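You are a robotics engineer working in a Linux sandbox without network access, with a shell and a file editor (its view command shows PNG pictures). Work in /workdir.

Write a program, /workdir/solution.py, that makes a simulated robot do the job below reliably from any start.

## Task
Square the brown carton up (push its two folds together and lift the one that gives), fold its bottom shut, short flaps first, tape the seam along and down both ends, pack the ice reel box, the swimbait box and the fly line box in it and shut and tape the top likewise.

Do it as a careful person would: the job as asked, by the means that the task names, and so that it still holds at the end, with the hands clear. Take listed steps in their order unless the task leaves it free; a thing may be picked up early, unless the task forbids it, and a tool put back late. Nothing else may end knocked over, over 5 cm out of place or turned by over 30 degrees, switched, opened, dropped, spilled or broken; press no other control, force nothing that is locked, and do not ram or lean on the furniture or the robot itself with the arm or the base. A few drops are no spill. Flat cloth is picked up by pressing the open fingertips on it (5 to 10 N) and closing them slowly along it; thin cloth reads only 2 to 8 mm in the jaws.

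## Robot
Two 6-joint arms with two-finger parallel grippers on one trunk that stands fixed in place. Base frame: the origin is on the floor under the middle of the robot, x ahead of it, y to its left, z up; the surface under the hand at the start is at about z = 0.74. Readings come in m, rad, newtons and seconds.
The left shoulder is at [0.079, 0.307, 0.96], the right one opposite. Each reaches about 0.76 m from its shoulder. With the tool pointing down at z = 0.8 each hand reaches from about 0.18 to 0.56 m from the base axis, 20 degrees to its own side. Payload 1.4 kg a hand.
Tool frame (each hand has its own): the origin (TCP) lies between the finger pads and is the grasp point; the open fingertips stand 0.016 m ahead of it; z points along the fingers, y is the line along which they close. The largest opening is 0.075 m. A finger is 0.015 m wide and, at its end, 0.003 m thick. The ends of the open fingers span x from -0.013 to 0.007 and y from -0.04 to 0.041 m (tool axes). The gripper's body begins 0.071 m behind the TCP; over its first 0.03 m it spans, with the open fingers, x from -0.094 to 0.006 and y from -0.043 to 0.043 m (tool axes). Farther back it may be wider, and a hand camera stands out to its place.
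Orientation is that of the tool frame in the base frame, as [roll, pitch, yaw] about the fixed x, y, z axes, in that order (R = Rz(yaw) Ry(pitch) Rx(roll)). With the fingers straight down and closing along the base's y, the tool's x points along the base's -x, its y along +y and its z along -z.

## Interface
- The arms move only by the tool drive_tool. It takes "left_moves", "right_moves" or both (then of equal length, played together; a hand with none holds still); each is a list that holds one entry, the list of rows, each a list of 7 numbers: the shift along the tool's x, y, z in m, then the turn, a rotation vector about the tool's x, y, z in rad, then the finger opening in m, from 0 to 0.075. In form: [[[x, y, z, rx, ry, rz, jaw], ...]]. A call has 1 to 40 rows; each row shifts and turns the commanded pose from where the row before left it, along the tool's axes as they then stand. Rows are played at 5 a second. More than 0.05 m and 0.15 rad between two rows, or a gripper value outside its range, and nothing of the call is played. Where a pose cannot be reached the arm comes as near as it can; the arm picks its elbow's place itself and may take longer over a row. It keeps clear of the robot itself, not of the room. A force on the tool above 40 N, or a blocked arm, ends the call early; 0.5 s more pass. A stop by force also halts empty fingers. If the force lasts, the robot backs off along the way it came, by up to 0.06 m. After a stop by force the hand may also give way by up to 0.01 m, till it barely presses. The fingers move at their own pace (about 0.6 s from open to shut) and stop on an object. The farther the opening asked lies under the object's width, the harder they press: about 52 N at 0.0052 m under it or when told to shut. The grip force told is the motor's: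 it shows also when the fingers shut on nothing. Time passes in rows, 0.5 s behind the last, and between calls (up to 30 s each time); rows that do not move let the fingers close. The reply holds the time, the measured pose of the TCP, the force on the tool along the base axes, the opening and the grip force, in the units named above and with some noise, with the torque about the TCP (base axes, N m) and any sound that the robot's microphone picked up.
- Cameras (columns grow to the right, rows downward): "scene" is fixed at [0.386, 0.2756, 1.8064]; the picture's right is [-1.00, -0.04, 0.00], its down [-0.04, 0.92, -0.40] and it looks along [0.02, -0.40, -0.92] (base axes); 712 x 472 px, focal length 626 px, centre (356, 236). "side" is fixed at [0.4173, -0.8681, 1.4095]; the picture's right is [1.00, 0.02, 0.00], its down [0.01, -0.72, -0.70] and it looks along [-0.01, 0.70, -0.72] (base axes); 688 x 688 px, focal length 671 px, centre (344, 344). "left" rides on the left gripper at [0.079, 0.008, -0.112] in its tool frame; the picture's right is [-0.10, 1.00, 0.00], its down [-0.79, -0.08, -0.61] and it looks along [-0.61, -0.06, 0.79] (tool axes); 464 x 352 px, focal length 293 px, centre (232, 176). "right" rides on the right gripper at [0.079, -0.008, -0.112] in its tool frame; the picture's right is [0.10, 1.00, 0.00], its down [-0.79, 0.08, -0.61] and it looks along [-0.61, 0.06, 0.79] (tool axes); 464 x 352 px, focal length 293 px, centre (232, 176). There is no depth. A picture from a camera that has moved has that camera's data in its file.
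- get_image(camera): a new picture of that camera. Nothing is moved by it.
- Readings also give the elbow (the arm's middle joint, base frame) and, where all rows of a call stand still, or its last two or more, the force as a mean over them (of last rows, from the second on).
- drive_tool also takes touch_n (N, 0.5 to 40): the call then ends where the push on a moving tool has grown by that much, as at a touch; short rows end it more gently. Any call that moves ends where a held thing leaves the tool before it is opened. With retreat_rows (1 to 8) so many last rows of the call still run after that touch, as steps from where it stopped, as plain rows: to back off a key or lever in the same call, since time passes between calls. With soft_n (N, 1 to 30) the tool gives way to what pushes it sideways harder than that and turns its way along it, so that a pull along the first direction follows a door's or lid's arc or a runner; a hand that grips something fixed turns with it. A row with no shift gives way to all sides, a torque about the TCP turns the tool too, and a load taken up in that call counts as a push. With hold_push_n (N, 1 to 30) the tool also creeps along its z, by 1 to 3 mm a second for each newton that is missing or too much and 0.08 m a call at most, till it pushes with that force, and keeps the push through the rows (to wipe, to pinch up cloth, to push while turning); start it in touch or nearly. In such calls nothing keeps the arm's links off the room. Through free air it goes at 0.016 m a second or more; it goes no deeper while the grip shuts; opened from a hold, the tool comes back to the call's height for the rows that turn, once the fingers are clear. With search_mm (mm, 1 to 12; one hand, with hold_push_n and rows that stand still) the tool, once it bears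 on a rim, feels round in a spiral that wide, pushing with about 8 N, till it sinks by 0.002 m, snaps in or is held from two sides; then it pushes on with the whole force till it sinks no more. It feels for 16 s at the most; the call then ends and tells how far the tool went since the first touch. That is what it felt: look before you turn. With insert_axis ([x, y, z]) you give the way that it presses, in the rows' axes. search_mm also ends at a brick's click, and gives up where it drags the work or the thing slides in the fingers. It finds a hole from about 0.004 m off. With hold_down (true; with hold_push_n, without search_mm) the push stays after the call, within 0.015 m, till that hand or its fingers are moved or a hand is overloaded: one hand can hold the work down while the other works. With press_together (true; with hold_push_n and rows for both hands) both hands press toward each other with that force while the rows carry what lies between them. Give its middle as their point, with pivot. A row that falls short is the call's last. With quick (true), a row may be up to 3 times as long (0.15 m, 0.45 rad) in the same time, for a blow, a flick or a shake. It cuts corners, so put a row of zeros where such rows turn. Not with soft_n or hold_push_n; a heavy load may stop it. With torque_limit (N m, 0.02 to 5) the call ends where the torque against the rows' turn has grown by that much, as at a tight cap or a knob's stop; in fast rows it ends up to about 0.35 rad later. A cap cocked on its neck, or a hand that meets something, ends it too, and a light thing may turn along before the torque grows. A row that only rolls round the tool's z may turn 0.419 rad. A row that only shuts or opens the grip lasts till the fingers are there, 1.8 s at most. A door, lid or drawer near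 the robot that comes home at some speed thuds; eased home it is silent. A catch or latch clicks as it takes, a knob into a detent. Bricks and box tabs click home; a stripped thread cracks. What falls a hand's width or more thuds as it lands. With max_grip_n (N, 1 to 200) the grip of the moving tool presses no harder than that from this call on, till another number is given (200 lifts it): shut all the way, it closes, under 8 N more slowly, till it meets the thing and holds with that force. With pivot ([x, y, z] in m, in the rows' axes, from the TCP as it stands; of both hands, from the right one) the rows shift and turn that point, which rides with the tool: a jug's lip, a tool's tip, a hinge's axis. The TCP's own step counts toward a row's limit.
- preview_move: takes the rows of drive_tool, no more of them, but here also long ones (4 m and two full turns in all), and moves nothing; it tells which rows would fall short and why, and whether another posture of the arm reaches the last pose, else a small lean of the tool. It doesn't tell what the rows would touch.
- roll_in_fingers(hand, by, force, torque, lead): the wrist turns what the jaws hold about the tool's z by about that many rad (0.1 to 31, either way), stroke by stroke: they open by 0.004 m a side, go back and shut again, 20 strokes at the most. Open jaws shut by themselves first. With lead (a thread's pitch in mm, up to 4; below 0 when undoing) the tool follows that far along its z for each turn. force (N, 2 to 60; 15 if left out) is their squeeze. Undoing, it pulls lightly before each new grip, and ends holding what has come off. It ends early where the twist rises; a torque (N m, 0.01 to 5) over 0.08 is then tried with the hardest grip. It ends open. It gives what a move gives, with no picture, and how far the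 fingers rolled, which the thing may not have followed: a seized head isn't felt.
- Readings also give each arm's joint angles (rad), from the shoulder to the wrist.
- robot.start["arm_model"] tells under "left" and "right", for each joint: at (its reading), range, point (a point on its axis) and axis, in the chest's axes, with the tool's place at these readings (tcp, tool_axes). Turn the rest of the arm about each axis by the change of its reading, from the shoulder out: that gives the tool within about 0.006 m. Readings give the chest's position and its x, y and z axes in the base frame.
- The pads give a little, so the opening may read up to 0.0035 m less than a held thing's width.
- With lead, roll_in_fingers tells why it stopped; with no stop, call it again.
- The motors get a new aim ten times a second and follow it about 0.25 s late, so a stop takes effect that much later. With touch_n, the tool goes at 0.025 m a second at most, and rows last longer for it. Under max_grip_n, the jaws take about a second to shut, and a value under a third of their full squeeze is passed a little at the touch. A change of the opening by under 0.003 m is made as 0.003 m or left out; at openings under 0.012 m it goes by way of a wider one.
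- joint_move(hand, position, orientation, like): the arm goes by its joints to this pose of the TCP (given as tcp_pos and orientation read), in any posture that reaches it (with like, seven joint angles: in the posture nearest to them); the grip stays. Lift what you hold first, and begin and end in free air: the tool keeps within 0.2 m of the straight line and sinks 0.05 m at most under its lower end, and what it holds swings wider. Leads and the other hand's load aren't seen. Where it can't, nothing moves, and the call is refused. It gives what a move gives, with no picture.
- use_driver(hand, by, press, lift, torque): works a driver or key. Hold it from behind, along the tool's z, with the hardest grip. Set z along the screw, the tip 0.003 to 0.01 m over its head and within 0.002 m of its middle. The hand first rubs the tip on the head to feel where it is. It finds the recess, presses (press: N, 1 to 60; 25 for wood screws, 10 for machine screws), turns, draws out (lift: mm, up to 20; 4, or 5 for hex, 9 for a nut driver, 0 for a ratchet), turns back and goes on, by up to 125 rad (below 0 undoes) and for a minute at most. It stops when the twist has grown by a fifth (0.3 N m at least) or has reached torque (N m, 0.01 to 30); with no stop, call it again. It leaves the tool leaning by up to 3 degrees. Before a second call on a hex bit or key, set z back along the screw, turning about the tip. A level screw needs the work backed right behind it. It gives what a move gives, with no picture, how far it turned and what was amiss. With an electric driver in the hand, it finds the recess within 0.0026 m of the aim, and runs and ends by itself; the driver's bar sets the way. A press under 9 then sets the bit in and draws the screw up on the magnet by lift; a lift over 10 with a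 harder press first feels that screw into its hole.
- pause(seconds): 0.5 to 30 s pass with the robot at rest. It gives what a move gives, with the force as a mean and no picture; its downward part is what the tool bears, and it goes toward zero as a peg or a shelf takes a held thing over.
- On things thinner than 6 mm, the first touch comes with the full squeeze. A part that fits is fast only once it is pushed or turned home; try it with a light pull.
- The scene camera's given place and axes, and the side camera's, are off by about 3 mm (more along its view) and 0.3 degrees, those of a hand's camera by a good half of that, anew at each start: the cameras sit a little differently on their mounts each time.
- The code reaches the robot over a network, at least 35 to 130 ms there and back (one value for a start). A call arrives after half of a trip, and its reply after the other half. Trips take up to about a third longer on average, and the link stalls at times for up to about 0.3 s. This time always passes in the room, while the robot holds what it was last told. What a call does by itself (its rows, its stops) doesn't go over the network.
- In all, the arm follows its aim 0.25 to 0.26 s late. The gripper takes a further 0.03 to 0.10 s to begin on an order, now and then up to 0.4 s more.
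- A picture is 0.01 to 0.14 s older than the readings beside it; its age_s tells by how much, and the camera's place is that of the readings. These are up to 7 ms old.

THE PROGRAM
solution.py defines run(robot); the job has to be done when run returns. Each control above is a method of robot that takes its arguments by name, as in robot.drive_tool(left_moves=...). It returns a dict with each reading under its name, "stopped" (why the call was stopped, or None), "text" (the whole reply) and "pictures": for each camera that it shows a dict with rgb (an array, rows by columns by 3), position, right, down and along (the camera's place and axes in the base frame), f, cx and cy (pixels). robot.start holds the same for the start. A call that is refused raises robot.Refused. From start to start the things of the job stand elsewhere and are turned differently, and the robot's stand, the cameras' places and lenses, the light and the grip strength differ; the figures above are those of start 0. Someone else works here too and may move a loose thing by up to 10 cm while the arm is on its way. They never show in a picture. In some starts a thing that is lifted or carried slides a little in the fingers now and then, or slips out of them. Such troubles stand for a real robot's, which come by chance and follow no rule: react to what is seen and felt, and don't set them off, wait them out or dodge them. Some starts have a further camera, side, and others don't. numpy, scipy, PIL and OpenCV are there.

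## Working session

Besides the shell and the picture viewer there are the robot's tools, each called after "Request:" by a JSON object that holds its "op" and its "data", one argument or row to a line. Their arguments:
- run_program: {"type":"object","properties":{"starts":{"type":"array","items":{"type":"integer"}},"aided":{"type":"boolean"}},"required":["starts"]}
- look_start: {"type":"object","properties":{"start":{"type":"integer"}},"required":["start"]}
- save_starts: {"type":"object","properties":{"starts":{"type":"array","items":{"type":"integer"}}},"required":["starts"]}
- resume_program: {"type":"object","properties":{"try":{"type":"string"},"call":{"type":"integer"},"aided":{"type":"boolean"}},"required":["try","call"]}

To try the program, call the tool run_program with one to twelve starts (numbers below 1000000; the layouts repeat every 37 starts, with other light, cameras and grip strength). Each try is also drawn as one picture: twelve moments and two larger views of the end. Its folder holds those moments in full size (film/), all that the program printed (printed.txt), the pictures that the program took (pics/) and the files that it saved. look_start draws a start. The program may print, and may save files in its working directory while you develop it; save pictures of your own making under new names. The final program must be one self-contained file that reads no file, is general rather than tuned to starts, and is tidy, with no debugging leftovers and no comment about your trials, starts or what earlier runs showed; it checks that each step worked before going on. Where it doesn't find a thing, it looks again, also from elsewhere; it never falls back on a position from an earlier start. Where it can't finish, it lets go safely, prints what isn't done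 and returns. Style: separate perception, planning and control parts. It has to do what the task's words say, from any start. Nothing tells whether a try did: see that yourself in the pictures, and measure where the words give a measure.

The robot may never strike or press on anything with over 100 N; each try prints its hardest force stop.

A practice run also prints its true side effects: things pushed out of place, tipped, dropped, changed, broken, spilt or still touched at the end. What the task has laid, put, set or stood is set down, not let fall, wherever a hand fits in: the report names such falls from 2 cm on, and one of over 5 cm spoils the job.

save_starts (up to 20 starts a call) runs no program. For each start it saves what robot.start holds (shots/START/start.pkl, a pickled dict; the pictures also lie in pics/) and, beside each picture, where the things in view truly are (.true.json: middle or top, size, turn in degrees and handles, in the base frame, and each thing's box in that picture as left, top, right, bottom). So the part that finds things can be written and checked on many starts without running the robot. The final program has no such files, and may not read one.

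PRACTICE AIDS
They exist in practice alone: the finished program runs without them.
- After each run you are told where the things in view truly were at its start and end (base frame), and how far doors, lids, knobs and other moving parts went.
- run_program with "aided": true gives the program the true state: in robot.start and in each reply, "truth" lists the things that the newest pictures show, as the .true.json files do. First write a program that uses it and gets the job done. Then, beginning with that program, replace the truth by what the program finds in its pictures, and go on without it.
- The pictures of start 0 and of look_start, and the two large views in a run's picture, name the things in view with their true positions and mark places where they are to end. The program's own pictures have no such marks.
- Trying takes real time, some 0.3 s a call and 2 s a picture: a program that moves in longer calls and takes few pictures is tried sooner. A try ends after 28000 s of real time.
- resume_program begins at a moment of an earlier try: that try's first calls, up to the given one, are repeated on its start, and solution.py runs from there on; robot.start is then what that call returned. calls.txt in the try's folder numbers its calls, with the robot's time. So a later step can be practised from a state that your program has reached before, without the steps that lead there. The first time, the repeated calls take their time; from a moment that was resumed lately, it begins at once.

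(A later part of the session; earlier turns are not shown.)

```bash
cd /workdir; cat src/30* src/32*
```

```text
# ----------------------------------------------------------------------------------------------
# Perception: pictures, colours and outlines
# ----------------------------------------------------------------------------------------------

# A colour is a line of (log red/green, log blue/green) values from pale to deep, with a tolerance,
# and the least and the most brightness beside that of the table.
TABLE_COLOUR = vec(-0.06, 0.045)
COLOURS = {
    "card": ((0.28, -0.40), (0.40, -0.62), 0.12, (0.2, 9)),
    "tape": ((0.47, -0.85), (0.66, -1.50), 0.15, (0.2, 9)),
    "blue": ((-0.27, 0.46), (-0.70, 0.95), 0.17, (0.12, 9)),
    "green": ((-0.36, -0.42), (-1.20, -0.95), 0.24, (0.15, 9)),
    "yellow": ((0.20, -0.90), (0.32, -2.40), 0.19, (0.2, 9)),
    "red": ((0.75, -0.05), (1.80, -0.20), 0.28, (0.2, 9)),
    "paper": ((0.0, -0.02), (0.14, -0.2), 0.09, (1.1, 9)),
    "table": ((-0.05, 0.03), (-0.10, 0.10), 0.06, (0.6, 1.35)),
}
PRINTED = ("blue", "green", "yellow", "paper")
EDGES = [(a, b) for a, b in itertools.combinations(range(8), 2) if np.abs(CORNERS[a] - CORNERS[b]).sum() == 2]


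def sample(image, pixels):
    flat = pixels.reshape(-1, 2)[:, ::-1].T
    planes = image.reshape(*image.shape[:2], -1)
    values = [ndimage.map_coordinates(planes[..., k], flat, order=1, mode="nearest") for k in range(planes.shape[2])]
    return np.stack(values, axis=-1).reshape(pixels.shape[:-1] + image.shape[2:])


def camera_frame(picture):
    return pose(picture["position"], unit(np.array([picture[k] for k in ("right", "down", "along")])).T)


class View:
    """A picture with its camera's pose and a mask of the parts in which the robot is not in the way."""

    def __init__(self, camera, picture, calibration, arms):
        self.camera, self.given = camera, camera_frame(picture)
        self.frame = calibration.camera(camera, self.given)
        self.focal, self.centre = picture["f"], vec(picture["cx"], picture["cy"]) - 0.5
        self.rgb = np.asarray(picture["rgb"], np.float32)
        self.free = np.ones(self.rgb.shape[:2], np.uint8)
        for balls in arms:
            for limb in np.split(balls, LIMB_ENDS):
                self.hide(limb)
        smooth = cv2.GaussianBlur(self.rgb, (0, 0), 0.7) + 3
        self.chroma, self.light = np.log(smooth[..., [0, 2]] / smooth[..., 1:2]), smooth.mean(axis=-1)
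        self.balance()
        self.likeness = {}

    def hide(self, balls, margin=3):
        balls = balls[self.depth(balls[:, :3]) > 0.03]
        if len(balls):
            radii = self.focal * balls[:, 3] / self.depth(balls[:, :3]) + margin
            ring = swung(X[:2], Y[:2], np.arange(12) * np.pi / 6)
            self.fill(self.free, self.project(balls[:, :3])[:, None] + radii[:, None, None] * ring, 0)

    def balance(self):
        """Take out the picture's colour cast and brightness, by the table's colour."""
        x, y = grid(np.arange(0.2, 0.8, 0.015), np.arange(-0.7, 0.5, 0.015))
        pixels = self.project(np.column_stack([x, y, np.full(len(x), TABLE)]))
        pixels = pixels[self.lookup(self.free, pixels) > 0]
        chroma, light = sample(self.chroma, pixels), sample(self.light, pixels)
        table = (np.linalg.norm(chroma - TABLE_COLOUR, axis=-1) < 0.13) & (light > 70) & (light < 200)
        if table.sum() > 40:
            self.chroma -= np.float32(np.median(chroma[table], axis=0) - TABLE_COLOUR)
        self.light /= np.median(light[table]) if table.sum() > 40 else 125

    def like(self, colour):
        """For each pixel, from 0 to 1, how well it matches the colour. Tape and print count as what they are on."""
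        if colour not in self.likeness:
            pale, deep, tolerance, (dark, bright) = map(np.float32, COLOURS[colour])
            share = np.clip(dot(self.chroma - pale, deep - pale) / dot(deep - pale, deep - pale), 0, 1)
            off = self.chroma - pale - share[..., None] * (deep - pale)
            likeness = ((self.light > dark) & (self.light < bright)) / (1 + (dot(off, off) / tolerance ** 2) ** 2)
            if colour == "card":
                likeness = np.maximum(likeness, self.like("tape"))
            if colour in PRINTED:
                likeness = cv2.morphologyEx(likeness, cv2.MORPH_CLOSE, cv2.getStructuringElement(cv2.MORPH_ELLIPSE, (9, 9)))
            self.likeness[colour] = likeness
        return self.likeness[colour]

    def project(self, points, frame=None):
        local = apply(inverse(self.frame if frame is None else frame), points)
        return self.centre + self.focal * local[..., :2] / np.maximum(local[..., 2:], 0.01)

    def depth(self, points):
        return (points - self.frame[:3, 3]) @ self.frame[:3, 2]

    def clear_to(self, points, blocks):
        """Which points the camera has in sight, with neither the robot nor these blocks in the way."""
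        seen = (self.lookup(self.free, self.project(points)) > 0) & (self.depth(points) > 0.03)
        for block in blocks:
            seen &= ~block.hides(self.frame[:3, 3], points)
        return seen

    @staticmethod
    def lookup(image, pixels):
        column, row = np.moveaxis(np.rint(pixels).astype(int), -1, 0)
        within = (column >= 0) & (column < image.shape[1]) & (row >= 0) & (row < image.shape[0])
        return image[row * within, column * within] * within

    @staticmethod
    def fill(mask, pixels, value):
        hull = cv2.convexHull(np.int32(8 * np.clip(pixels, -3000, 3000)).reshape(-1, 2))
        cv2.fillConvexPoly(mask, hull, value, shift=3)

    def cover(self, blocks):
        """The pixels that these blocks would cover."""
        mask = np.zeros_like(self.free)
        for block in blocks:
            if self.depth(block.corners()).max() > 0.02:
                self.fill(mask, self.project(block.corners()), 1)
        return mask


class Outline:
    """Points on the silhouette of some blocks, as one view would show it, with their outward normals."""

    def __init__(self, view, blocks, hiding=(), pitch=6):
        self.view = view
        owners, points, normals = [np.zeros(0, int)], [np.zeros((0, 3))], [np.zeros((0, 2))]
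        for index, block in enumerate(blocks):
            facing = CORNERS * block.local(view.frame[:3, 3]) > block.half
            corners = view.project(block.corners())
            for a, b in EDGES:
                length = np.hypot(*(corners[b] - corners[a]))
                count = round(min(length, 600) / pitch)
                if count and facing[a][CORNERS[a] == CORNERS[b]].sum() == 1:
                    normal = (corners[b] - corners[a])[::-1] * (1, -1) / length
                    shares = (np.arange(count)[:, None] + 0.5) / count
                    owners.append(np.full(count, index))
                    points.append((CORNERS[a] + shares * (CORNERS[b] - CORNERS[a])) * block.half)
                    normals.append(np.tile(normal * np.sign(normal @ (corners[a] - corners.mean(axis=0))), (count, 1)))
        self.owners, self.points, self.normals = map(np.concatenate, (owners, points, normals))
        places = self.places(blocks)
        pixels, covered = view.project(places), view.cover(blocks)
        keep = view.clear_to(places, hiding)
        for out in (-3, 3):
            keep &= view.lookup(view.free, pixels + out * self.normals) > 0
        for out in (2, 4):
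            keep &= view.lookup(covered, pixels + out * self.normals) == 0
        self.owners, self.points, self.normals, self.pixels = (
            values[keep] for values in (self.owners, self.points, self.normals, pixels))
        self.scale = view.focal / max(view.depth(blocks[0].frame[:3, 3]), 0.1)
        self.edges, self.weights = self.pixels, np.zeros(len(self.pixels))

    def places(self, blocks):
        frames = np.array([block.frame for block in blocks])[self.owners]
        return dot(frames[:, :3, :3], self.points[:, None]) + frames[:, :3, 3]

    def search(self, colour, within):
        """Find along each normal where the colour ends, within some distance on the thing."""
        if len(self.pixels):
            reach = int(np.clip(within * self.scale, 3, 40))
            steps = np.arange(-reach - 3, reach + 4)
            lines = self.pixels[:, None] + steps[:, None] * self.normals[:, None]
            likeness = sample(self.view.like(colour), lines)
            free = ndimage.minimum_filter1d(self.view.lookup(self.view.free, lines), 7, axis=1)
            drops = (free * ndimage.correlate1d(likeness, vec(1, 1, 1, 0, -1, -1, -1) / 3, axis=1))[:, 3:-3]
            best = np.argmax(drops * (1 - 0.3 * (steps[3:-3] / reach) ** 2), axis=1)
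            self.weights = np.clip(2 * drops[np.arange(len(best)), best] - 0.5, 0, 1)
            self.edges = self.pixels + self.sharpened(self.sharpened(steps[3:-3][best]))[:, None] * self.normals
        return self

    def sharpened(self, offsets):
        across = offsets[:, None] + np.linspace(-2.5, 2.5, 11)
        rgb = sample(self.view.rgb, self.pixels[:, None] + across[..., None] * self.normals[:, None])
        contrast = unit(rgb[:, :2].mean(axis=1) - rgb[:, -2:].mean(axis=1) + 1e-3)
        contrast -= 0.8 * contrast.mean(axis=1, keepdims=True)
        falls = np.maximum(-np.diff(dot(rgb, contrast[:, None]), axis=1), 1e-3) ** 2
        return dot(falls, across[:, 1:] - 0.25) / falls.sum(axis=1)

    def misses(self, blocks, frame=None):
        """How far the points lie beyond their edges, as a length on the thing."""
        return dot(self.view.project(self.places(blocks), frame) - self.edges, self.normals) / self.scale


def adjust(misses, weights, values, spread, width):
    """Robust Gauss-Newton steps toward small weighted misses, for values that are expected near zero."""
    base = misses(values)
    slopes = np.column_stack([(misses(values + 0.01 * step) - base) * 100 for step in np.diag(spread)])
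    change = np.zeros(len(values))
    for scale in width * vec(3, 2, 1.5, 1, 1, 1):
        trust = weights / (1 + ((base + slopes @ change) / scale) ** 2) ** 2 / width ** 2
        normal = slopes.T @ (slopes * trust[:, None]) + np.eye(len(values))
        change = -np.linalg.solve(normal, slopes.T @ (trust * base) + values / spread)
    return values + change * spread


def agreement(outlines, blocks, within=0.0025):
    """How many points of the outlines lie on edges in the pictures, and how many there are."""
    hits = np.concatenate([(line.weights > 0.3) & (np.abs(line.misses(blocks)) < within) for line in outlines])
    return hits.sum(), len(hits)


# ----------------------------------------------------------------------------------------------
# Perception: calibration, and finding the things
# ----------------------------------------------------------------------------------------------

JOINT_DOUBT = vec(0.5, 1.0, 1.0, 2.0, 2.0, 3.0) * DEG
MOUNT_DOUBT = vec(*[0.0018] * 3, *[0.2 * DEG] * 3)
FIXED_DOUBT = vec(0.003, 0.003, 0.006, *[0.3 * DEG] * 3)
PLACE_DOUBT = vec(0.03, 0.03, 0.3)
NARROWING = (0.024, 0.012, 0.006, 0.003, 0.003)


def read_pose(reading, hand):
    return pose(reading[hand + "_tcp_pos"], Rotation.from_euler("xyz", reading[hand + "_orientation"]).as_matrix())


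def nudged(frame, values):
    """A pose slid along the table and turned about its own place."""
    return shifted(turned(frame, values[2] * Z, frame[:3, 3]), (values[0], values[1], 0))


class Calibration:
    """What lies between the told poses of hands and cameras and the true ones."""

    def __init__(self, start):
        self.cameras = list(start["pictures"])
        self.mounts = {hand: inverse(read_pose(start, hand)) @ camera_frame(start["pictures"][hand]) for hand in HANDS}
        self.doubt = np.concatenate([JOINT_DOUBT] * 2 + [MOUNT_DOUBT if c in HANDS else FIXED_DOUBT for c in self.cameras])
        self.values = np.zeros(len(self.doubt))

    def bent(self, hand, tool, sense):
        offsets = self.values.reshape(-1, 6)[HANDS.index(hand)]
        return bent(hand, tool, sense * (offsets + sag(hand, tool))) @ inverse(bent(hand, tool, 0)) @ tool

    def true(self, hand, read):
        return self.bent(hand, read, 1)

    def read(self, hand, true):
        return self.bent(hand, true, -1)

    def camera(self, camera, given):
        if camera in HANDS:
            given = self.true(camera, given @ inverse(self.mounts[camera])) @ self.mounts[camera]
        error = self.values.reshape(-1, 6)[2 + self.cameras.index(camera)]
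        return given @ pose(error[:3], rot(error[3:]))

    def fit(self, views, carton, hiding):
        """Fit all errors, and the carton's place, to its outline in many views."""
        start, values = carton.frame, np.append(self.values, np.zeros(3))

        def misses(trial):
            self.values, carton.frame = trial[:-3], nudged(start, trial[-3:])
            blocks = carton.blocks()
            for view in views:
                view.frame = self.camera(view.camera, view.given)
            return np.concatenate([line.misses(blocks) for line in lines])

        for within in (0.036, 0.024) + NARROWING:
            lines = [Outline(view, carton.blocks(), hiding).search("card", within) for view in views]
            weights = 0.05 * np.concatenate([line.weights for line in lines])
            values = adjust(misses, weights, values, np.append(self.doubt, PLACE_DOUBT), within / 3)
            misses(values)
        return Fit(carton, *agreement(lines, carton.blocks()))


class Fit:
    """A thing as fitted to some views: how many points of its outline they show, and what share lie on edges."""

    def __init__(self, thing, hits, shown):
        self.thing, self.hits, self.shown, self.share = thing, hits, shown, hits / max(shown, 1)
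        self.merit = hits * self.share


def at(thing, frame):
    twin = copy.copy(thing)
    twin.frame = frame
    return twin


def variants(thing):
    """The thing as a function of the values that pictures can correct, and how far each may be off."""
    if not isinstance(thing, Carton) or thing.is_flat():
        return lambda values: at(thing, nudged(thing.frame, values)), PLACE_DOUBT

    def shape(values):
        carton = thing.changed(lean=thing.lean + values[3], upper=thing.upper + values[4:])
        return at(carton, carton.resting(nudged(thing.frame, values)))

    loose = np.where(np.abs(thing.upper - SHUT) < 12 * DEG, 1, 8) if thing.stands() else np.ones(4)
    return shape, np.concatenate([PLACE_DOUBT, [5 * DEG if thing.stands() else 20 * DEG], loose * DEG])


def refined(views, thing, hiding, narrowing=NARROWING):
    """Fit a thing to the views from nearby."""
    shape, spread = variants(thing)
    values = np.zeros(len(spread))
    (colour, _), = thing.parts.items()

    def seen(trial):
        variant = shape(trial)
        return moved(variant.frame, variant.parts[colour])

    def misses(trial):
        blocks = seen(trial)
        return np.concatenate([line.misses(blocks) for line in lines])

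    for within in narrowing:
        lines = [Outline(view, seen(values), hiding).search(colour, within) for view in views]
        weights = np.concatenate([line.weights * (0.15 if line.view.camera in HANDS else 0.1) for line in lines])
        values = adjust(misses, weights, values, spread, within / 3)
    return Fit(shape(values), *agreement(lines, seen(values)))


def likeliest(views, thing, frames, inset, pitch, count=1):
    """Those of many poses at which the thing's edges lie best within its colour."""
    (colour, blocks), = thing.parts.items()
    points = np.vstack([block.rim(inset, pitch) for block in blocks])
    points = points[np.unique(np.rint(points / (0.7 * pitch)), axis=0, return_index=True)[1]]
    votes = [(view, view.free * np.minimum(2.5 * cv2.blur(view.like(colour), (3, 3)) - 1, 1)) for view in views]
    scores = np.concatenate([sum(view.lookup(vote, view.project(apply(part, points))).sum(axis=-1) for view, vote in votes)
                             for part in np.array_split(frames, len(frames) // 2000 + 1)])
    chosen = []
    for _ in range(count):
        chosen.append(frames[scores.argmax()])
        distance, angle = gap(frames, chosen[-1])
        scores[(distance < 0.04) & (angle < 25 * DEG)] = -np.inf
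    return chosen


def scattered(frame, spots, turns):
    """A pose moved to each spot on the table and turned by each angle."""
    spot, turn = grid(np.arange(len(spots)), turns)
    return upright(np.column_stack([spots[spot], np.full(len(spot), frame[2, 3])]), turn) @ pose(axes=frame[:3, :3])


def spots_in(xs, ys, pitch):
    return np.column_stack(grid(np.arange(*xs, pitch), np.arange(*ys, pitch)))


def spots_with(views, colour, height, count):
    """The spots above the table at which the views agree best on this colour."""
    spots = spots_in((0.1, 0.9), (-0.85, 0.6), 0.008)
    points = np.column_stack([spots, np.full(len(spots), height)])
    votes = sum(view.lookup(view.free * (cv2.blur(view.like(colour), (5, 5)) - 0.2), view.project(points))
                for view in views)
    best = np.argsort(-votes)[:count]
    return spots[best[votes[best] > 0.2]]


def guesses(views, thing, attitudes):
    """A few likely poses of a thing anywhere on the table, resting in one of these attitudes."""
    (colour, blocks), = thing.parts.items()
    found = []
    for axes in attitudes:
        frame = thing.resting(pose(axes=axes))
        if colour == "card":
            frames = scattered(frame, spots_in((0.2, 0.66), (-0.5, 0.3), 0.015), np.arange(-90, 90, 6) * DEG)
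            found += likeliest(views, thing, frames, 0.008, 0.06, count=3)
        elif colour == "paper":
            frames = scattered(frame, spots_in((0.45, 0.9), (-0.45, 0.2), 0.012), np.arange(-28, 29, 4) * DEG)
            found += likeliest(views, thing, frames, 0.007, 0.03, count=3)
        elif len(spots := spots_with(views, colour, TABLE + 0.03, 150)):
            frames = scattered(frame, spots, np.arange(0, 360, 10) * DEG)
            frames = shifted(frames, (frames[:, :3, 3] - apply(frames, blocks[0].frame[:3, 3])) * (1, 1, 0))
            found += likeliest(views, thing, frames, 0.004, 0.012, count=3)
    return [at(thing, frame) for frame in found]


def find(views, thing, attitudes, hiding):
    """The best fit of a thing anywhere on the table."""
    fits = [refined(views, guess, hiding, NARROWING[thing.name in ITEMS:]) for guess in guesses(views, thing, attitudes)]
    return max(fits, key=lambda fit: fit.merit, default=Fit(thing, 0, 0))


def resting_attitudes(thing):
    """The ways in which a thing may lie on the table."""
    if thing.name in ITEMS:
        return [np.eye(3), rot(SHUT * X), rot(SHUT * Y)]
    if thing.name == GUN:
        return [np.eye(3), rot(np.pi * X), *GUN_PROPPED]
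    if thing.is_flat():
        return [thing.frame[:3, :3]]
    return [np.eye(3), rot(SHUT * X), rot(np.pi * X)]


def nearest_twin(thing, frame):
    """Of a thing's poses that look alike, the one that is turned least from this frame."""
    if thing.name == GUN or gap(thing.frame, frame)[1] < SHUT:
        return thing
    twin = at(thing, nudged(thing.frame, (0, 0, np.pi)))
    if thing.name == CARTON and not thing.is_flat():
        twin = thing.half_turned()
    return min(thing, twin, key=lambda other: gap(other.frame, frame)[1])


def right_way_round(views, carton):
    """The flat carton or its half turn, whichever has the slots of its upper layer on dark lines."""
    def darkness(twin):
        along, end, across = grid(np.linspace(0.065, 0.115, 8), [-1, 1], np.linspace(-0.012, 0.012, 17))
        points = apply(twin.place(), np.column_stack([0.04 + across, end * along, np.full(len(end), 0.01)]))
        total = 0
        for view in views:
            light = sample(view.light, view.project(points)).reshape(-1, 17)
            seen = view.clear_to(points, ()).reshape(-1, 17).all(axis=1)
            total += np.sum(seen * (np.median(light, axis=1) - light.min(axis=1) - 0.2))
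        return total

    return max(carton, at(carton, nudged(carton.frame, (0, 0, np.pi))), key=darkness)


def find_table(views):
    """The outline of the part of the table that the views show."""
    xs, ys = np.arange(0.0, 1.0, 0.01), np.arange(-1.0, 0.8, 0.01)
    points = np.column_stack(grid(xs, ys, [TABLE]))
    votes = sum(view.lookup(view.free * (view.like("table") - 0.3), view.project(points)) for view in views)
    patches, count = ndimage.label(ndimage.binary_opening(votes.reshape(len(xs), -1) > 0.2, iterations=2))
    sizes = np.bincount(patches.ravel(), minlength=2)[1:]
    table = np.isin(patches, 1 + np.flatnonzero(sizes > 0.15 * sizes.max())).ravel()
    return ConvexHull(points[table, :2]).equations if count else None
```

```bash
cd /workdir; cat src/40* src/42* src/43* src/44*
```

```text
# ----------------------------------------------------------------------------------------------
# Planning: the scene, and the rating of moves. A worth is the least margin of any joint, in rad,
# or the least clearance, with a centimetre counted as a quarter of a radian
# ----------------------------------------------------------------------------------------------

AMPLE, PER_METRE, LEAST = 0.4, 25, 0.04


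class Mishap(Exception):
    """A step has gone wrong; it may be tried again."""


class Scene:
    """What is known of the table and of the things on it."""

    def __init__(self):
        self.things, self.table = {}, None

    @property
    def carton(self):
        return self.things[CARTON]

    def put(self, thing):
        self.things[thing.name] = thing

    def having(self, *things):
        """A copy of the scene in which these things are otherwise."""
        twin = copy.copy(self)
        twin.things = {**self.things, **{thing.name: thing for thing in things}}
        return twin

    def without(self, *names):
        twin = copy.copy(self)
        twin.things = {name: thing for name, thing in self.things.items() if name not in names}
        return twin

    def blocks(self, *but):
        """The things as obstacles, a carton as its hull."""
        groups = [[thing.hull()] if name == CARTON else thing.blocks(0.008 * (name == LEAFLET))
                  for name, thing in self.things.items() if name not in but]
        return sum(groups, [])

    def hiding(self, name):
        """What may hide a thing from a camera."""
        return TRUNK + PLINTHS + [block for other, thing in self.things.items() if other != name
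                                  for block in thing.blocks()]

    def inland(self, points):
        """How far points lie within the table's edges."""
        return -(points[..., :2] @ self.table[:, :2].T + self.table[:, 2]).max(axis=-1)


def attitudes(tilts, step=20):
    """Tool orientations with the fingers leaning by these angles from straight down, every way round."""
    tilt, azimuth, roll = grid(np.array(tilts) * DEG, *[np.arange(0, 360, step) * DEG] * 2)
    along, level = swung(-Z, swung(X, Y, azimuth), tilt), swung(Y, -X, azimuth)
    return tool_axes(along, swung(level, cross(along, level), roll))[(tilt > 0) | (azimuth == 0)]


def worth(hand, tools, opening, blocks, load=None, slack=0.0, score=None):
    """The worth of each candidate; tools are stacked by moment, then by candidate. Slack adds to the clearance."""
    tools = np.asarray(tools)
    reach = reach_margin(hand, tools).min(axis=0)
    score = np.minimum(reach - 0.6 * np.maximum(reach - AMPLE / 2, 0), AMPLE if score is None else score)
    for moment in tools:
        keep = np.flatnonzero(score > 0)
        for part in np.array_split(keep, len(keep) // 500 + 1) if len(keep) else ():
            balls = arm_balls(hand, moment[part], opening, load)
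            room = np.minimum(clearance(balls, blocks) + slack, own_room(balls) / 2)
            score[part] = np.minimum(score[part], PER_METRE * room)
    return score


def best(score, what):
    index = np.unravel_index(np.argmax(score), np.shape(score))
    if score[index] < LEAST:
        raise Mishap("the arms find no way to " + what)
    return index if len(index) > 1 else index[0]


def apart(first, second):
    """The worth of the gap between the two arms."""
    return 5 * (spacing(first[..., 1::2, :], second[..., 1::2, :]) - 0.025)


def best_pair(tools, scores, openings, what, count=40):
    """For each hand the index of its candidate, so that both are good and the arms stay apart."""
    picks, balls = {}, {}
    for hand in HANDS:
        order = np.argsort(-scores[hand])[:max(np.sum(scores[hand] > scores[hand].max() / 2), 1)]
        picks[hand] = order[np.unique(np.int32(np.linspace(0, 1, count) ** 2 * (len(order) - 1)))]
        balls[hand] = arm_balls(hand, np.asarray(tools[hand])[:, picks[hand]], openings[hand])
    gaps = np.min([apart(left[:, None], right) for left, right in zip(*balls.values())], axis=0)
    left, right = (scores[hand][picks[hand]] for hand in HANDS)
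    score = np.minimum(np.minimum.outer(left, right), gaps) + 0.02 * np.add.outer(left, right)
    return {hand: picks[hand][index] for hand, index in zip(HANDS, best(score, what))}, score.max()


class Stroke:
    """Tool poses in turn, each with the force that a point of the tool is to push with there."""

    def __init__(self, hand, tools, forces=(0, 0, 0), points=TIP, worth=0.0):
        self.hand, self.tools, self.worth = hand, np.asarray(tools), worth
        self.forces, self.points = (np.broadcast_to(values, (len(tools), 3)) for values in (forces, points))

    def moved(self, shift):
        return Stroke(self.hand, shift @ self.tools, self.forces @ shift[:3, :3].T, self.points, self.worth)

    def aims(self):
        return [pressing(self.hand, *moment) for moment in zip(self.tools, self.forces, self.points)]


# ----------------------------------------------------------------------------------------------
# Planning: where to look from, and where to wait
# ----------------------------------------------------------------------------------------------

@functools.cache
def postures(hand):
    """Many roomy postures of an arm over the table, as joint angles and tool poses."""
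    random = np.random.default_rng(0)
    joints = random.uniform(JOINT_LOW + 0.2, JOINT_HIGH - 0.2, (200000, 6))
    joints[:, 0] = SIDE[hand] * random.uniform(-1.3, 0.7, len(joints))
    tools = arm_forward(hand, joints)[0]
    x, _, z = tools[:, :3, 3].T
    keep = (x > 0.2) & (z > 0.8) & (z < 1.15) & (tools[:, 2, 2] < 0.2)
    keep &= np.abs(arm_posture(hand, tools)[0] - joints).max(axis=-1) < 0.01
    joints, tools = joints[keep], tools[keep]
    keep = own_room(arm_balls(hand, tools, OPEN)) > 0.04
    return joints[keep], tools[keep]


def stride(first, second):
    """How far apart two postures are, by the joint that takes longest."""
    return np.abs((first - second) * (1, 1, 1, 0.6, 0.5, 0.4)).max(axis=-1)


def plan_look(scene, hand, mount, now, other_arm, points, unlike=(), facing=None, distance=0.33):
    """A tool pose from which the hand's camera sees the points: near to the present one and unlike earlier ones.

    Where the points lie on a face, facing is its normal.
    """
    joints, tools = postures(hand)
    cameras = tools @ mount
    across, down, depth = np.moveaxis(apply(inverse(cameras), points), -1, 0)
    seen = (depth > 0.14) & (np.abs(across) < 0.7 * depth) & (down > -0.54 * depth) & (down < 0.2 * depth)
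    score = seen.mean(axis=1) - 2 * np.abs(depth.mean(axis=1) - distance)
    score -= 0.15 * stride(joints, arm_posture(hand, now)[0])
    if len(unlike):
        earlier = arm_posture(hand, np.array(unlike))[0]
        score += 0.5 * np.minimum(np.linalg.norm(joints[:, None] - earlier, axis=-1).min(axis=1), 1.6)
    if facing is not None:
        score += 1.5 * np.minimum(unit(cameras[:, :3, 3] - points.mean(axis=0)) @ facing, 0.75)
    order = np.argsort(-score)[:1500]
    balls = arm_balls(hand, tools[order], OPEN)
    order = order[(clearance(balls, scene.blocks() + [TABLE_BLOCK]) > 0.04) & (apart(balls, other_arm) > 0.25)][:80]
    if not len(order):
        raise Mishap("the arms find no way to take a look")
    hidden = [np.any([block.hides(eye, points) for block in TRUNK + scene.blocks()
                      if block.distance(points).max() > 0.005], axis=0).mean() for eye in cameras[order, :3, 3]]
    return tools[order[np.argmax(score[order] - hidden)]]


def plan_rest(hand, eyes):
    """A pose to wait in, drawn back to the side, that hides little of the work from these fixed cameras."""
    yaw, out, height = grid(SIDE[hand] * np.arange(0.2, 1.3, 0.2), vec(0.2, 0.25), vec(0.96, 1.04, 1.12))
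    outward = swung(X, Y, yaw)
    tools = pose(ARM_BASE[hand] * (1, 1, 0) + out[:, None] * outward + height[:, None] * Z,
                 tool_axes(swung(-Z, outward, 3 * (height - 0.9)), -outward))
    balls = arm_balls(hand, tools, OPEN)[:, PALM.start:]
    score = np.minimum(reach_margin(hand, tools), 0.3) + 5 * np.minimum(own_room(arm_balls(hand, tools, OPEN)), 0.04)
    points = np.column_stack(grid(np.linspace(0.25, 0.55, 5), np.linspace(-0.35, 0.15, 7), (0.76, 0.9)))
    for eye in eyes:
        rays, toward = unit(points - eye), balls[..., :3] - eye
        misses = np.sqrt(dot(toward, toward)[..., None] - np.maximum(toward @ rays.T, 0) ** 2) - balls[..., 3:]
        score -= (misses.min(axis=1) < 0).mean(axis=1) + (np.linalg.norm(toward, axis=-1).min(axis=1) < 0.2)
    return tools[np.argmax(score - 0.05 * np.abs(np.abs(yaw) - 0.6))]


def plan_withdrawal(scene, hand, tool, opening, other_arm, load=None):
    """A short straight way out from wherever a hand has stopped."""
    back = -tool[:3, 2]
    home = unit((ARM_BASE[hand] + 0.2 * X - tool[:3, 3]) * (1, 1, 0))
    ways = unit(np.array([back, back + Z, Z + 0.01 * back, Z + home, back + home + Z, back + home, Z - home]))
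    ends = shifted(tool, np.vstack([length * ways for length in (0.09, 0.06, 0.03)]))
    blocks = [block for thing in scene.things.values() for block in thing.blocks()] + TRUNK + [TABLE_BLOCK]
    rooms = [np.minimum(clearance(balls, blocks), spacing(balls, other_arm) - 0.03)
             for balls in (arm_balls(hand, shifted(tool, share * (ends[:, :3, 3] - tool[:3, 3])), opening, load)
                           for share in (0.25, 0.5, 1))]
    score = np.minimum(rooms, 0.05).sum(axis=0) + np.minimum(reach_margin(hand, ends) - LEAST, 0)
    return ends[np.argmax(score)]


# ----------------------------------------------------------------------------------------------
# Planning: sliding the flat carton and squaring it up. A place is the middle of the wall that it lies on
# ----------------------------------------------------------------------------------------------

FOLD, SHORT_WALL = INSIDE[0] / 2, INSIDE[1]
FLAT_MIDDLE, FLAT_SIZE = pose((SHORT_WALL / 2, 0, 0.006)), (0.372, 0.255, 0.012)
PAD_EDGE = vec(-0.003, -OPEN / 2, 0.016)
TABLE_FRICTION = 0.38
NOTCH, OVERBENT = 0.008, 139 * DEG


def flat_room(scene, places):
    """How far a flat carton at these places is from other things, and its walls from the table's edge."""
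    rim = Block(FLAT_MIDDLE, FLAT_SIZE).rim(0, 0.03)
    points = apply(places, rim[rim[:, 2] > 0.006])
    room = clearance(with_radii(points, np.zeros(points.shape[-2])), scene.blocks(CARTON))
    walls = apply(places, np.column_stack(grid((-FOLD, FOLD + SHORT_WALL), (-0.02, 0.02), [0])))
    return room, scene.inland(walls).min(axis=-1)


def pressed_along(hand, axes, spots, push):
    """A stroke in which the fingertips come down on something, slide it through these spots and let go."""
    pulls = TABLE_FRICTION * push * unit(np.gradient(spots, axis=0) + 1e-9) - push * Z
    spots = np.vstack([spots[0] + 0.03 * Z, spots[0], spots[0], spots, spots[-1], spots[-1], spots[-1] + 0.03 * Z])
    forces = np.vstack([np.zeros((2, 3)), -push * Z, pulls, -push * Z, np.zeros((2, 3))])
    return Stroke(hand, placed(TIP, axes, spots), forces)


def plan_slide(scene, goal):
    """Strokes in which both hands press on the flat carton and slide it toward a place; and how far it gets."""
    start, axes, plans = scene.carton.place(), attitudes(range(0, 46, 15), 30), []
    for share, order in itertools.product((1, 0.6, 0.35), (HANDS, HANDS[::-1])):
        places = between(start @ FLAT_MIDDLE, goal @ FLAT_MIDDLE, np.linspace(0, share, 9)) @ inverse(FLAT_MIDDLE)
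        pick, inset = grid(np.arange(len(axes)), vec(0, 0.04))
        spots, tools, scores = {}, {}, {}
        for hand, end in zip(order, (-1, 1)):
            along = SHORT_WALL / 2 + end * (0.15 - inset)
            spots[hand] = apply(places, along[:, None] * X + 0.009 * Z)
            tools[hand] = placed(TIP, axes[pick], spots[hand][::4])
            scores[hand] = worth(hand, np.concatenate([tools[hand], shifted(tools[hand][::2], 0.03 * Z)]), 0,
                                 scene.blocks(CARTON)) - inset
            palms = arm_balls(hand, tools[hand][0], 0)[:, PALM.start:]
            scores[hand] = np.minimum(scores[hand], PER_METRE * clearance(palms, [TABLE_BLOCK]) - 0.3)
        try:
            chosen, score = best_pair(tools, scores, dict.fromkeys(HANDS, 0), "slide the carton")
        except Mishap:
            continue
        strokes = [pressed_along(hand, axes[pick[chosen[hand]]], spots[hand][:, chosen[hand]], 9) for hand in HANDS]
        plans.append((min(score, 0.2) + 0.15 * share, strokes, places[-1]))
        if score > 0.15:
            break
    if not plans:
        raise Mishap("the arms find no way to slide the carton")
    return max(plans, key=lambda plan: plan[0])[1:]


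class Squaring:
    """The left hand props one fold; a pad of the open right hand pushes the other fold and swings it up and over."""

    def __init__(self, place, opened):
        self.place, self.opened = place, opened
        self.levels = dict.fromkeys(HANDS, 0.0)

    def prop(self, back, height):
        axes = tool_axes(swung(-Z, X, 35 * DEG), -Y)
        return self.place @ placed(TIP, axes, vec(-FOLD - back, 0, self.levels["left"] + height))

    def pad(self, angle, out, up, tilt=20):
        """The pad's edge at an offset from the fold, as that stands with the walls opened by this angle."""
        spot = FOLD * X + SHORT_WALL * swung(X, Z, angle) + vec(out, 0, self.levels["right"] + up)
        return self.place @ placed(PAD_EDGE, tool_axes(swung(-Z, -X, tilt * DEG), -Y), spot)

    def beside(self, height):
        """Both hands a little outside the folds of the flat carton."""
        return {"left": self.prop(0.02, height), "right": self.pad(0, 0.018, height)}

    def lift(self):
        """Both hands' strokes, from beside the folds till the walls stand upright."""
        angles = vec(0, 0, 0, 6, 10, 15, 22, 30, 40, 50, 60, 70, 80, 90) * DEG
        angles = np.maximum(angles, self.opened)
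        squeeze = np.interp(angles / DEG, (6, 10, 15, 22, 30, 50), (26, 14, 6, 4, 2, 0))
        squeeze *= np.append((0, 0.15), np.ones(len(angles) - 2))
        pads = np.array([self.pad(angle, -0.006, NOTCH - SHORT_WALL * np.sin(FLAT)) for angle in angles])
        props = [self.prop(0.02, 0.001), self.prop(0.004, 0.001)] + [self.prop(0.004, 0)] * (len(pads) + 1)
        pads = np.concatenate([[self.pad(angles[0], 0.018, NOTCH - SHORT_WALL * np.sin(FLAT))] * 3, pads])
        squeeze = np.append(np.zeros(3), squeeze)[:, None]
        down = 8 * (np.arange(len(pads)) > 1)[:, None] * Z
        toward = unit(apply(self.place, -FOLD * X) - apply(pads, PAD_EDGE))
        return [Stroke("left", props, 0.85 * squeeze * self.place[:3, 0] - down),
                Stroke("right", pads, squeeze * toward, PAD_EDGE)]

    def steady(self):
        """The right hand takes the upper corner between its fingers."""
        return self.pad(88 * DEG, -0.002, BOARD - 0.024)

    def overbend(self):
        """The creases spring back, so the corner is taken far beyond upright."""
        return [self.pad(angle, -0.002, BOARD - 0.012, 8) for angle in np.linspace(93 * DEG, OVERBENT, 8)]

    def release(self):
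        back = [self.pad(angle * DEG, -0.002, BOARD - 0.009, 8) for angle in (135, 120, 105, 95, 85, 75)]
        return back + [self.pad(75 * DEG, 0.01, 0.04, 8)]

    def worth(self, blocks):
        """The worth of squaring at each of a stack of places."""
        left = [self.prop(0.02, 0.004), self.prop(0.06, 0.12)]
        right = [self.pad(0, 0.018, 0.004), self.pad(SHUT, 0, 0), self.pad(OVERBENT, 0, 0, 8)]
        return worth("right", right, OPEN, blocks, score=worth("left", left, 0, blocks))


# ----------------------------------------------------------------------------------------------
# Planning: folding flaps. The carton is light and slides, so flaps are pressed from above or pinched
# ----------------------------------------------------------------------------------------------

TIP_HEEL, TIP_TOE, SLANT = vec(-0.013, 0, 0.016), vec(0.007, 0, 0.016), vec(-0.034, 0, -0.015)
STRADDLE = 0.06


def on_edge(side, angle, axes, along):
    """The pose that sets a shut finger's slanted back on a flap's free edge, or its tip on the face; and that point."""
    lower = np.where(axes[..., 2, 1] > 0, -1.0, 1.0)[..., None] * Y
    slant, tip = SLANT + 0.010 * lower, TIP_HEEL + 0.003 * lower
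    out, face = swung(Z, -side, angle), swung(side, Z, angle)
    edge = crease(side) + FLAP * out + BOARD / 2 * face + along[..., None] * cross(Z, side)
    sunk = np.maximum(-dot(dot(axes, (tip - slant)[..., None, :]), face), 0)[..., None]
    return placed(slant, axes, edge + sunk * face), np.where(sunk > 0, tip, slant)


def plan_fold(scene, index, last, firmness=1.0):
    """One hand's stroke that wedges a flap over from above, beginning in the air over it."""
    carton, side = scene.carton, SIDES[index]
    seat, first = carton.seat(index), carton.upper[index]
    axes = attitudes(range(0, 71, 10), 15)
    back = axes @ (SLANT - TIP_HEEL) - 0.007 * np.abs(axes[:, 2, 1:2]) * Z
    slope = np.arctan2(back[:, 2], -back @ side)
    axes = axes[(slope > 17 * DEG) & (slope < 42 * DEG) & (-back @ side > 0.021)]
    pick, along, rise = grid(np.arange(len(axes)), vec(-0.035, 0, 0.035) if side[1] else vec(-0.015, 0.015), vec(0, 30) * DEG)

    def contact(angle, k):
        turn = rise[k] * np.clip((angle - 35 * DEG) / (45 * DEG), 0, 1)
        tool, point = on_edge(side, angle, rot(turn[..., None] * cross(Z, side)) @ axes[pick[k]], along[k])
        return seat @ tool, point

    angles = np.linspace(first, last, 5)
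    tools = np.array([contact(angle, slice(None))[0] for angle in angles])
    others = scene.blocks(CARTON) + [block for block in carton.without_flap(index) if block.frame[2, 3] > seat[2, 3] - 0.01]
    scores = []
    for hand in HANDS:
        score = worth(hand, np.concatenate([shifted(tools[:1], 0.025 * Z), tools]), 0, others, slack=0.003)
        good = score > 0
        for tool, angle in zip(tools, angles):
            body = arm_balls(hand, tool[good], 0)[:, PALM.start:]
            score[good] = np.minimum(score[good], PER_METRE * clearance(body, moved(seat, [flap(side, angle)])))
        scores.append(score - np.abs(along) / 2 - rise / 50)
    hand, k = best(np.array(scores), "fold a flap")
    angles = np.append(first, np.linspace(first, last, 17))
    tools, points = map(np.array, zip(*[contact(angle, k) for angle in angles]))
    down = firmness * np.interp(angles / DEG, (0, 10, 25, 50, 90), (14, 14, 10, 7, 9))
    inward = np.interp(angles / DEG, (0, 8, 25, 50), (2, 4, 2.5, 1))
    forces = -(down[:, None] * Z + inward[:, None] * (seat[:3, :3] @ side)) * (np.arange(len(angles)) > 0)[:, None]
    return Stroke(HANDS[hand], tools, forces, points, scores[hand][k])


def plan_straddle(scene, index):
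    """A hand, its pose for any opening with one finger outside an end wall and one on its flap, and its way in."""
    carton, side = scene.carton, SIDES[index]
    seat, across = carton.seat(index), cross(Z, side)
    tilt, camera, along = grid(np.arange(-45, 46, 3) * DEG, vec(-1, 1), np.arange(-0.03, 0.031, 0.01))
    axes = tool_axes(swung(-Z, across, tilt), camera[:, None] * across)

    def astride(opening, height=-0.037, k=slice(None)):
        inward = opening / 2 - 0.0027 - 0.45 * max(opening - 0.04, 0)
        return seat @ placed(TIP, axes[k], crease(side) - inward * side + height * Z + along[k][..., None] * across)

    beside = [block for k in LONGS for block in carton.blocks()[3 * k:3 * k + 2]] + scene.blocks(CARTON)
    ways, scores = [], []
    for hand in HANDS:
        over = astride(STRADDLE, 0.095)
        outward = cross(unit((seat[:3, 3] - ARM_BASE[hand]) * (1, 1, 0)), Z)
        over = placed(TIP, rot(18 * DEG * outward) @ over[:, :3, :3], apply(over, TIP))
        ways.append(np.array([over, astride(STRADDLE, 0.05), astride(STRADDLE)]))
        scores.append(worth(hand, ways[-1], STRADDLE, beside) - np.abs(along))
    hand, k = best(np.array(scores), "crease a short flap")
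    return HANDS[hand], lambda opening: astride(opening, k=k), ways[hand][:, k], scores[hand][k]
```

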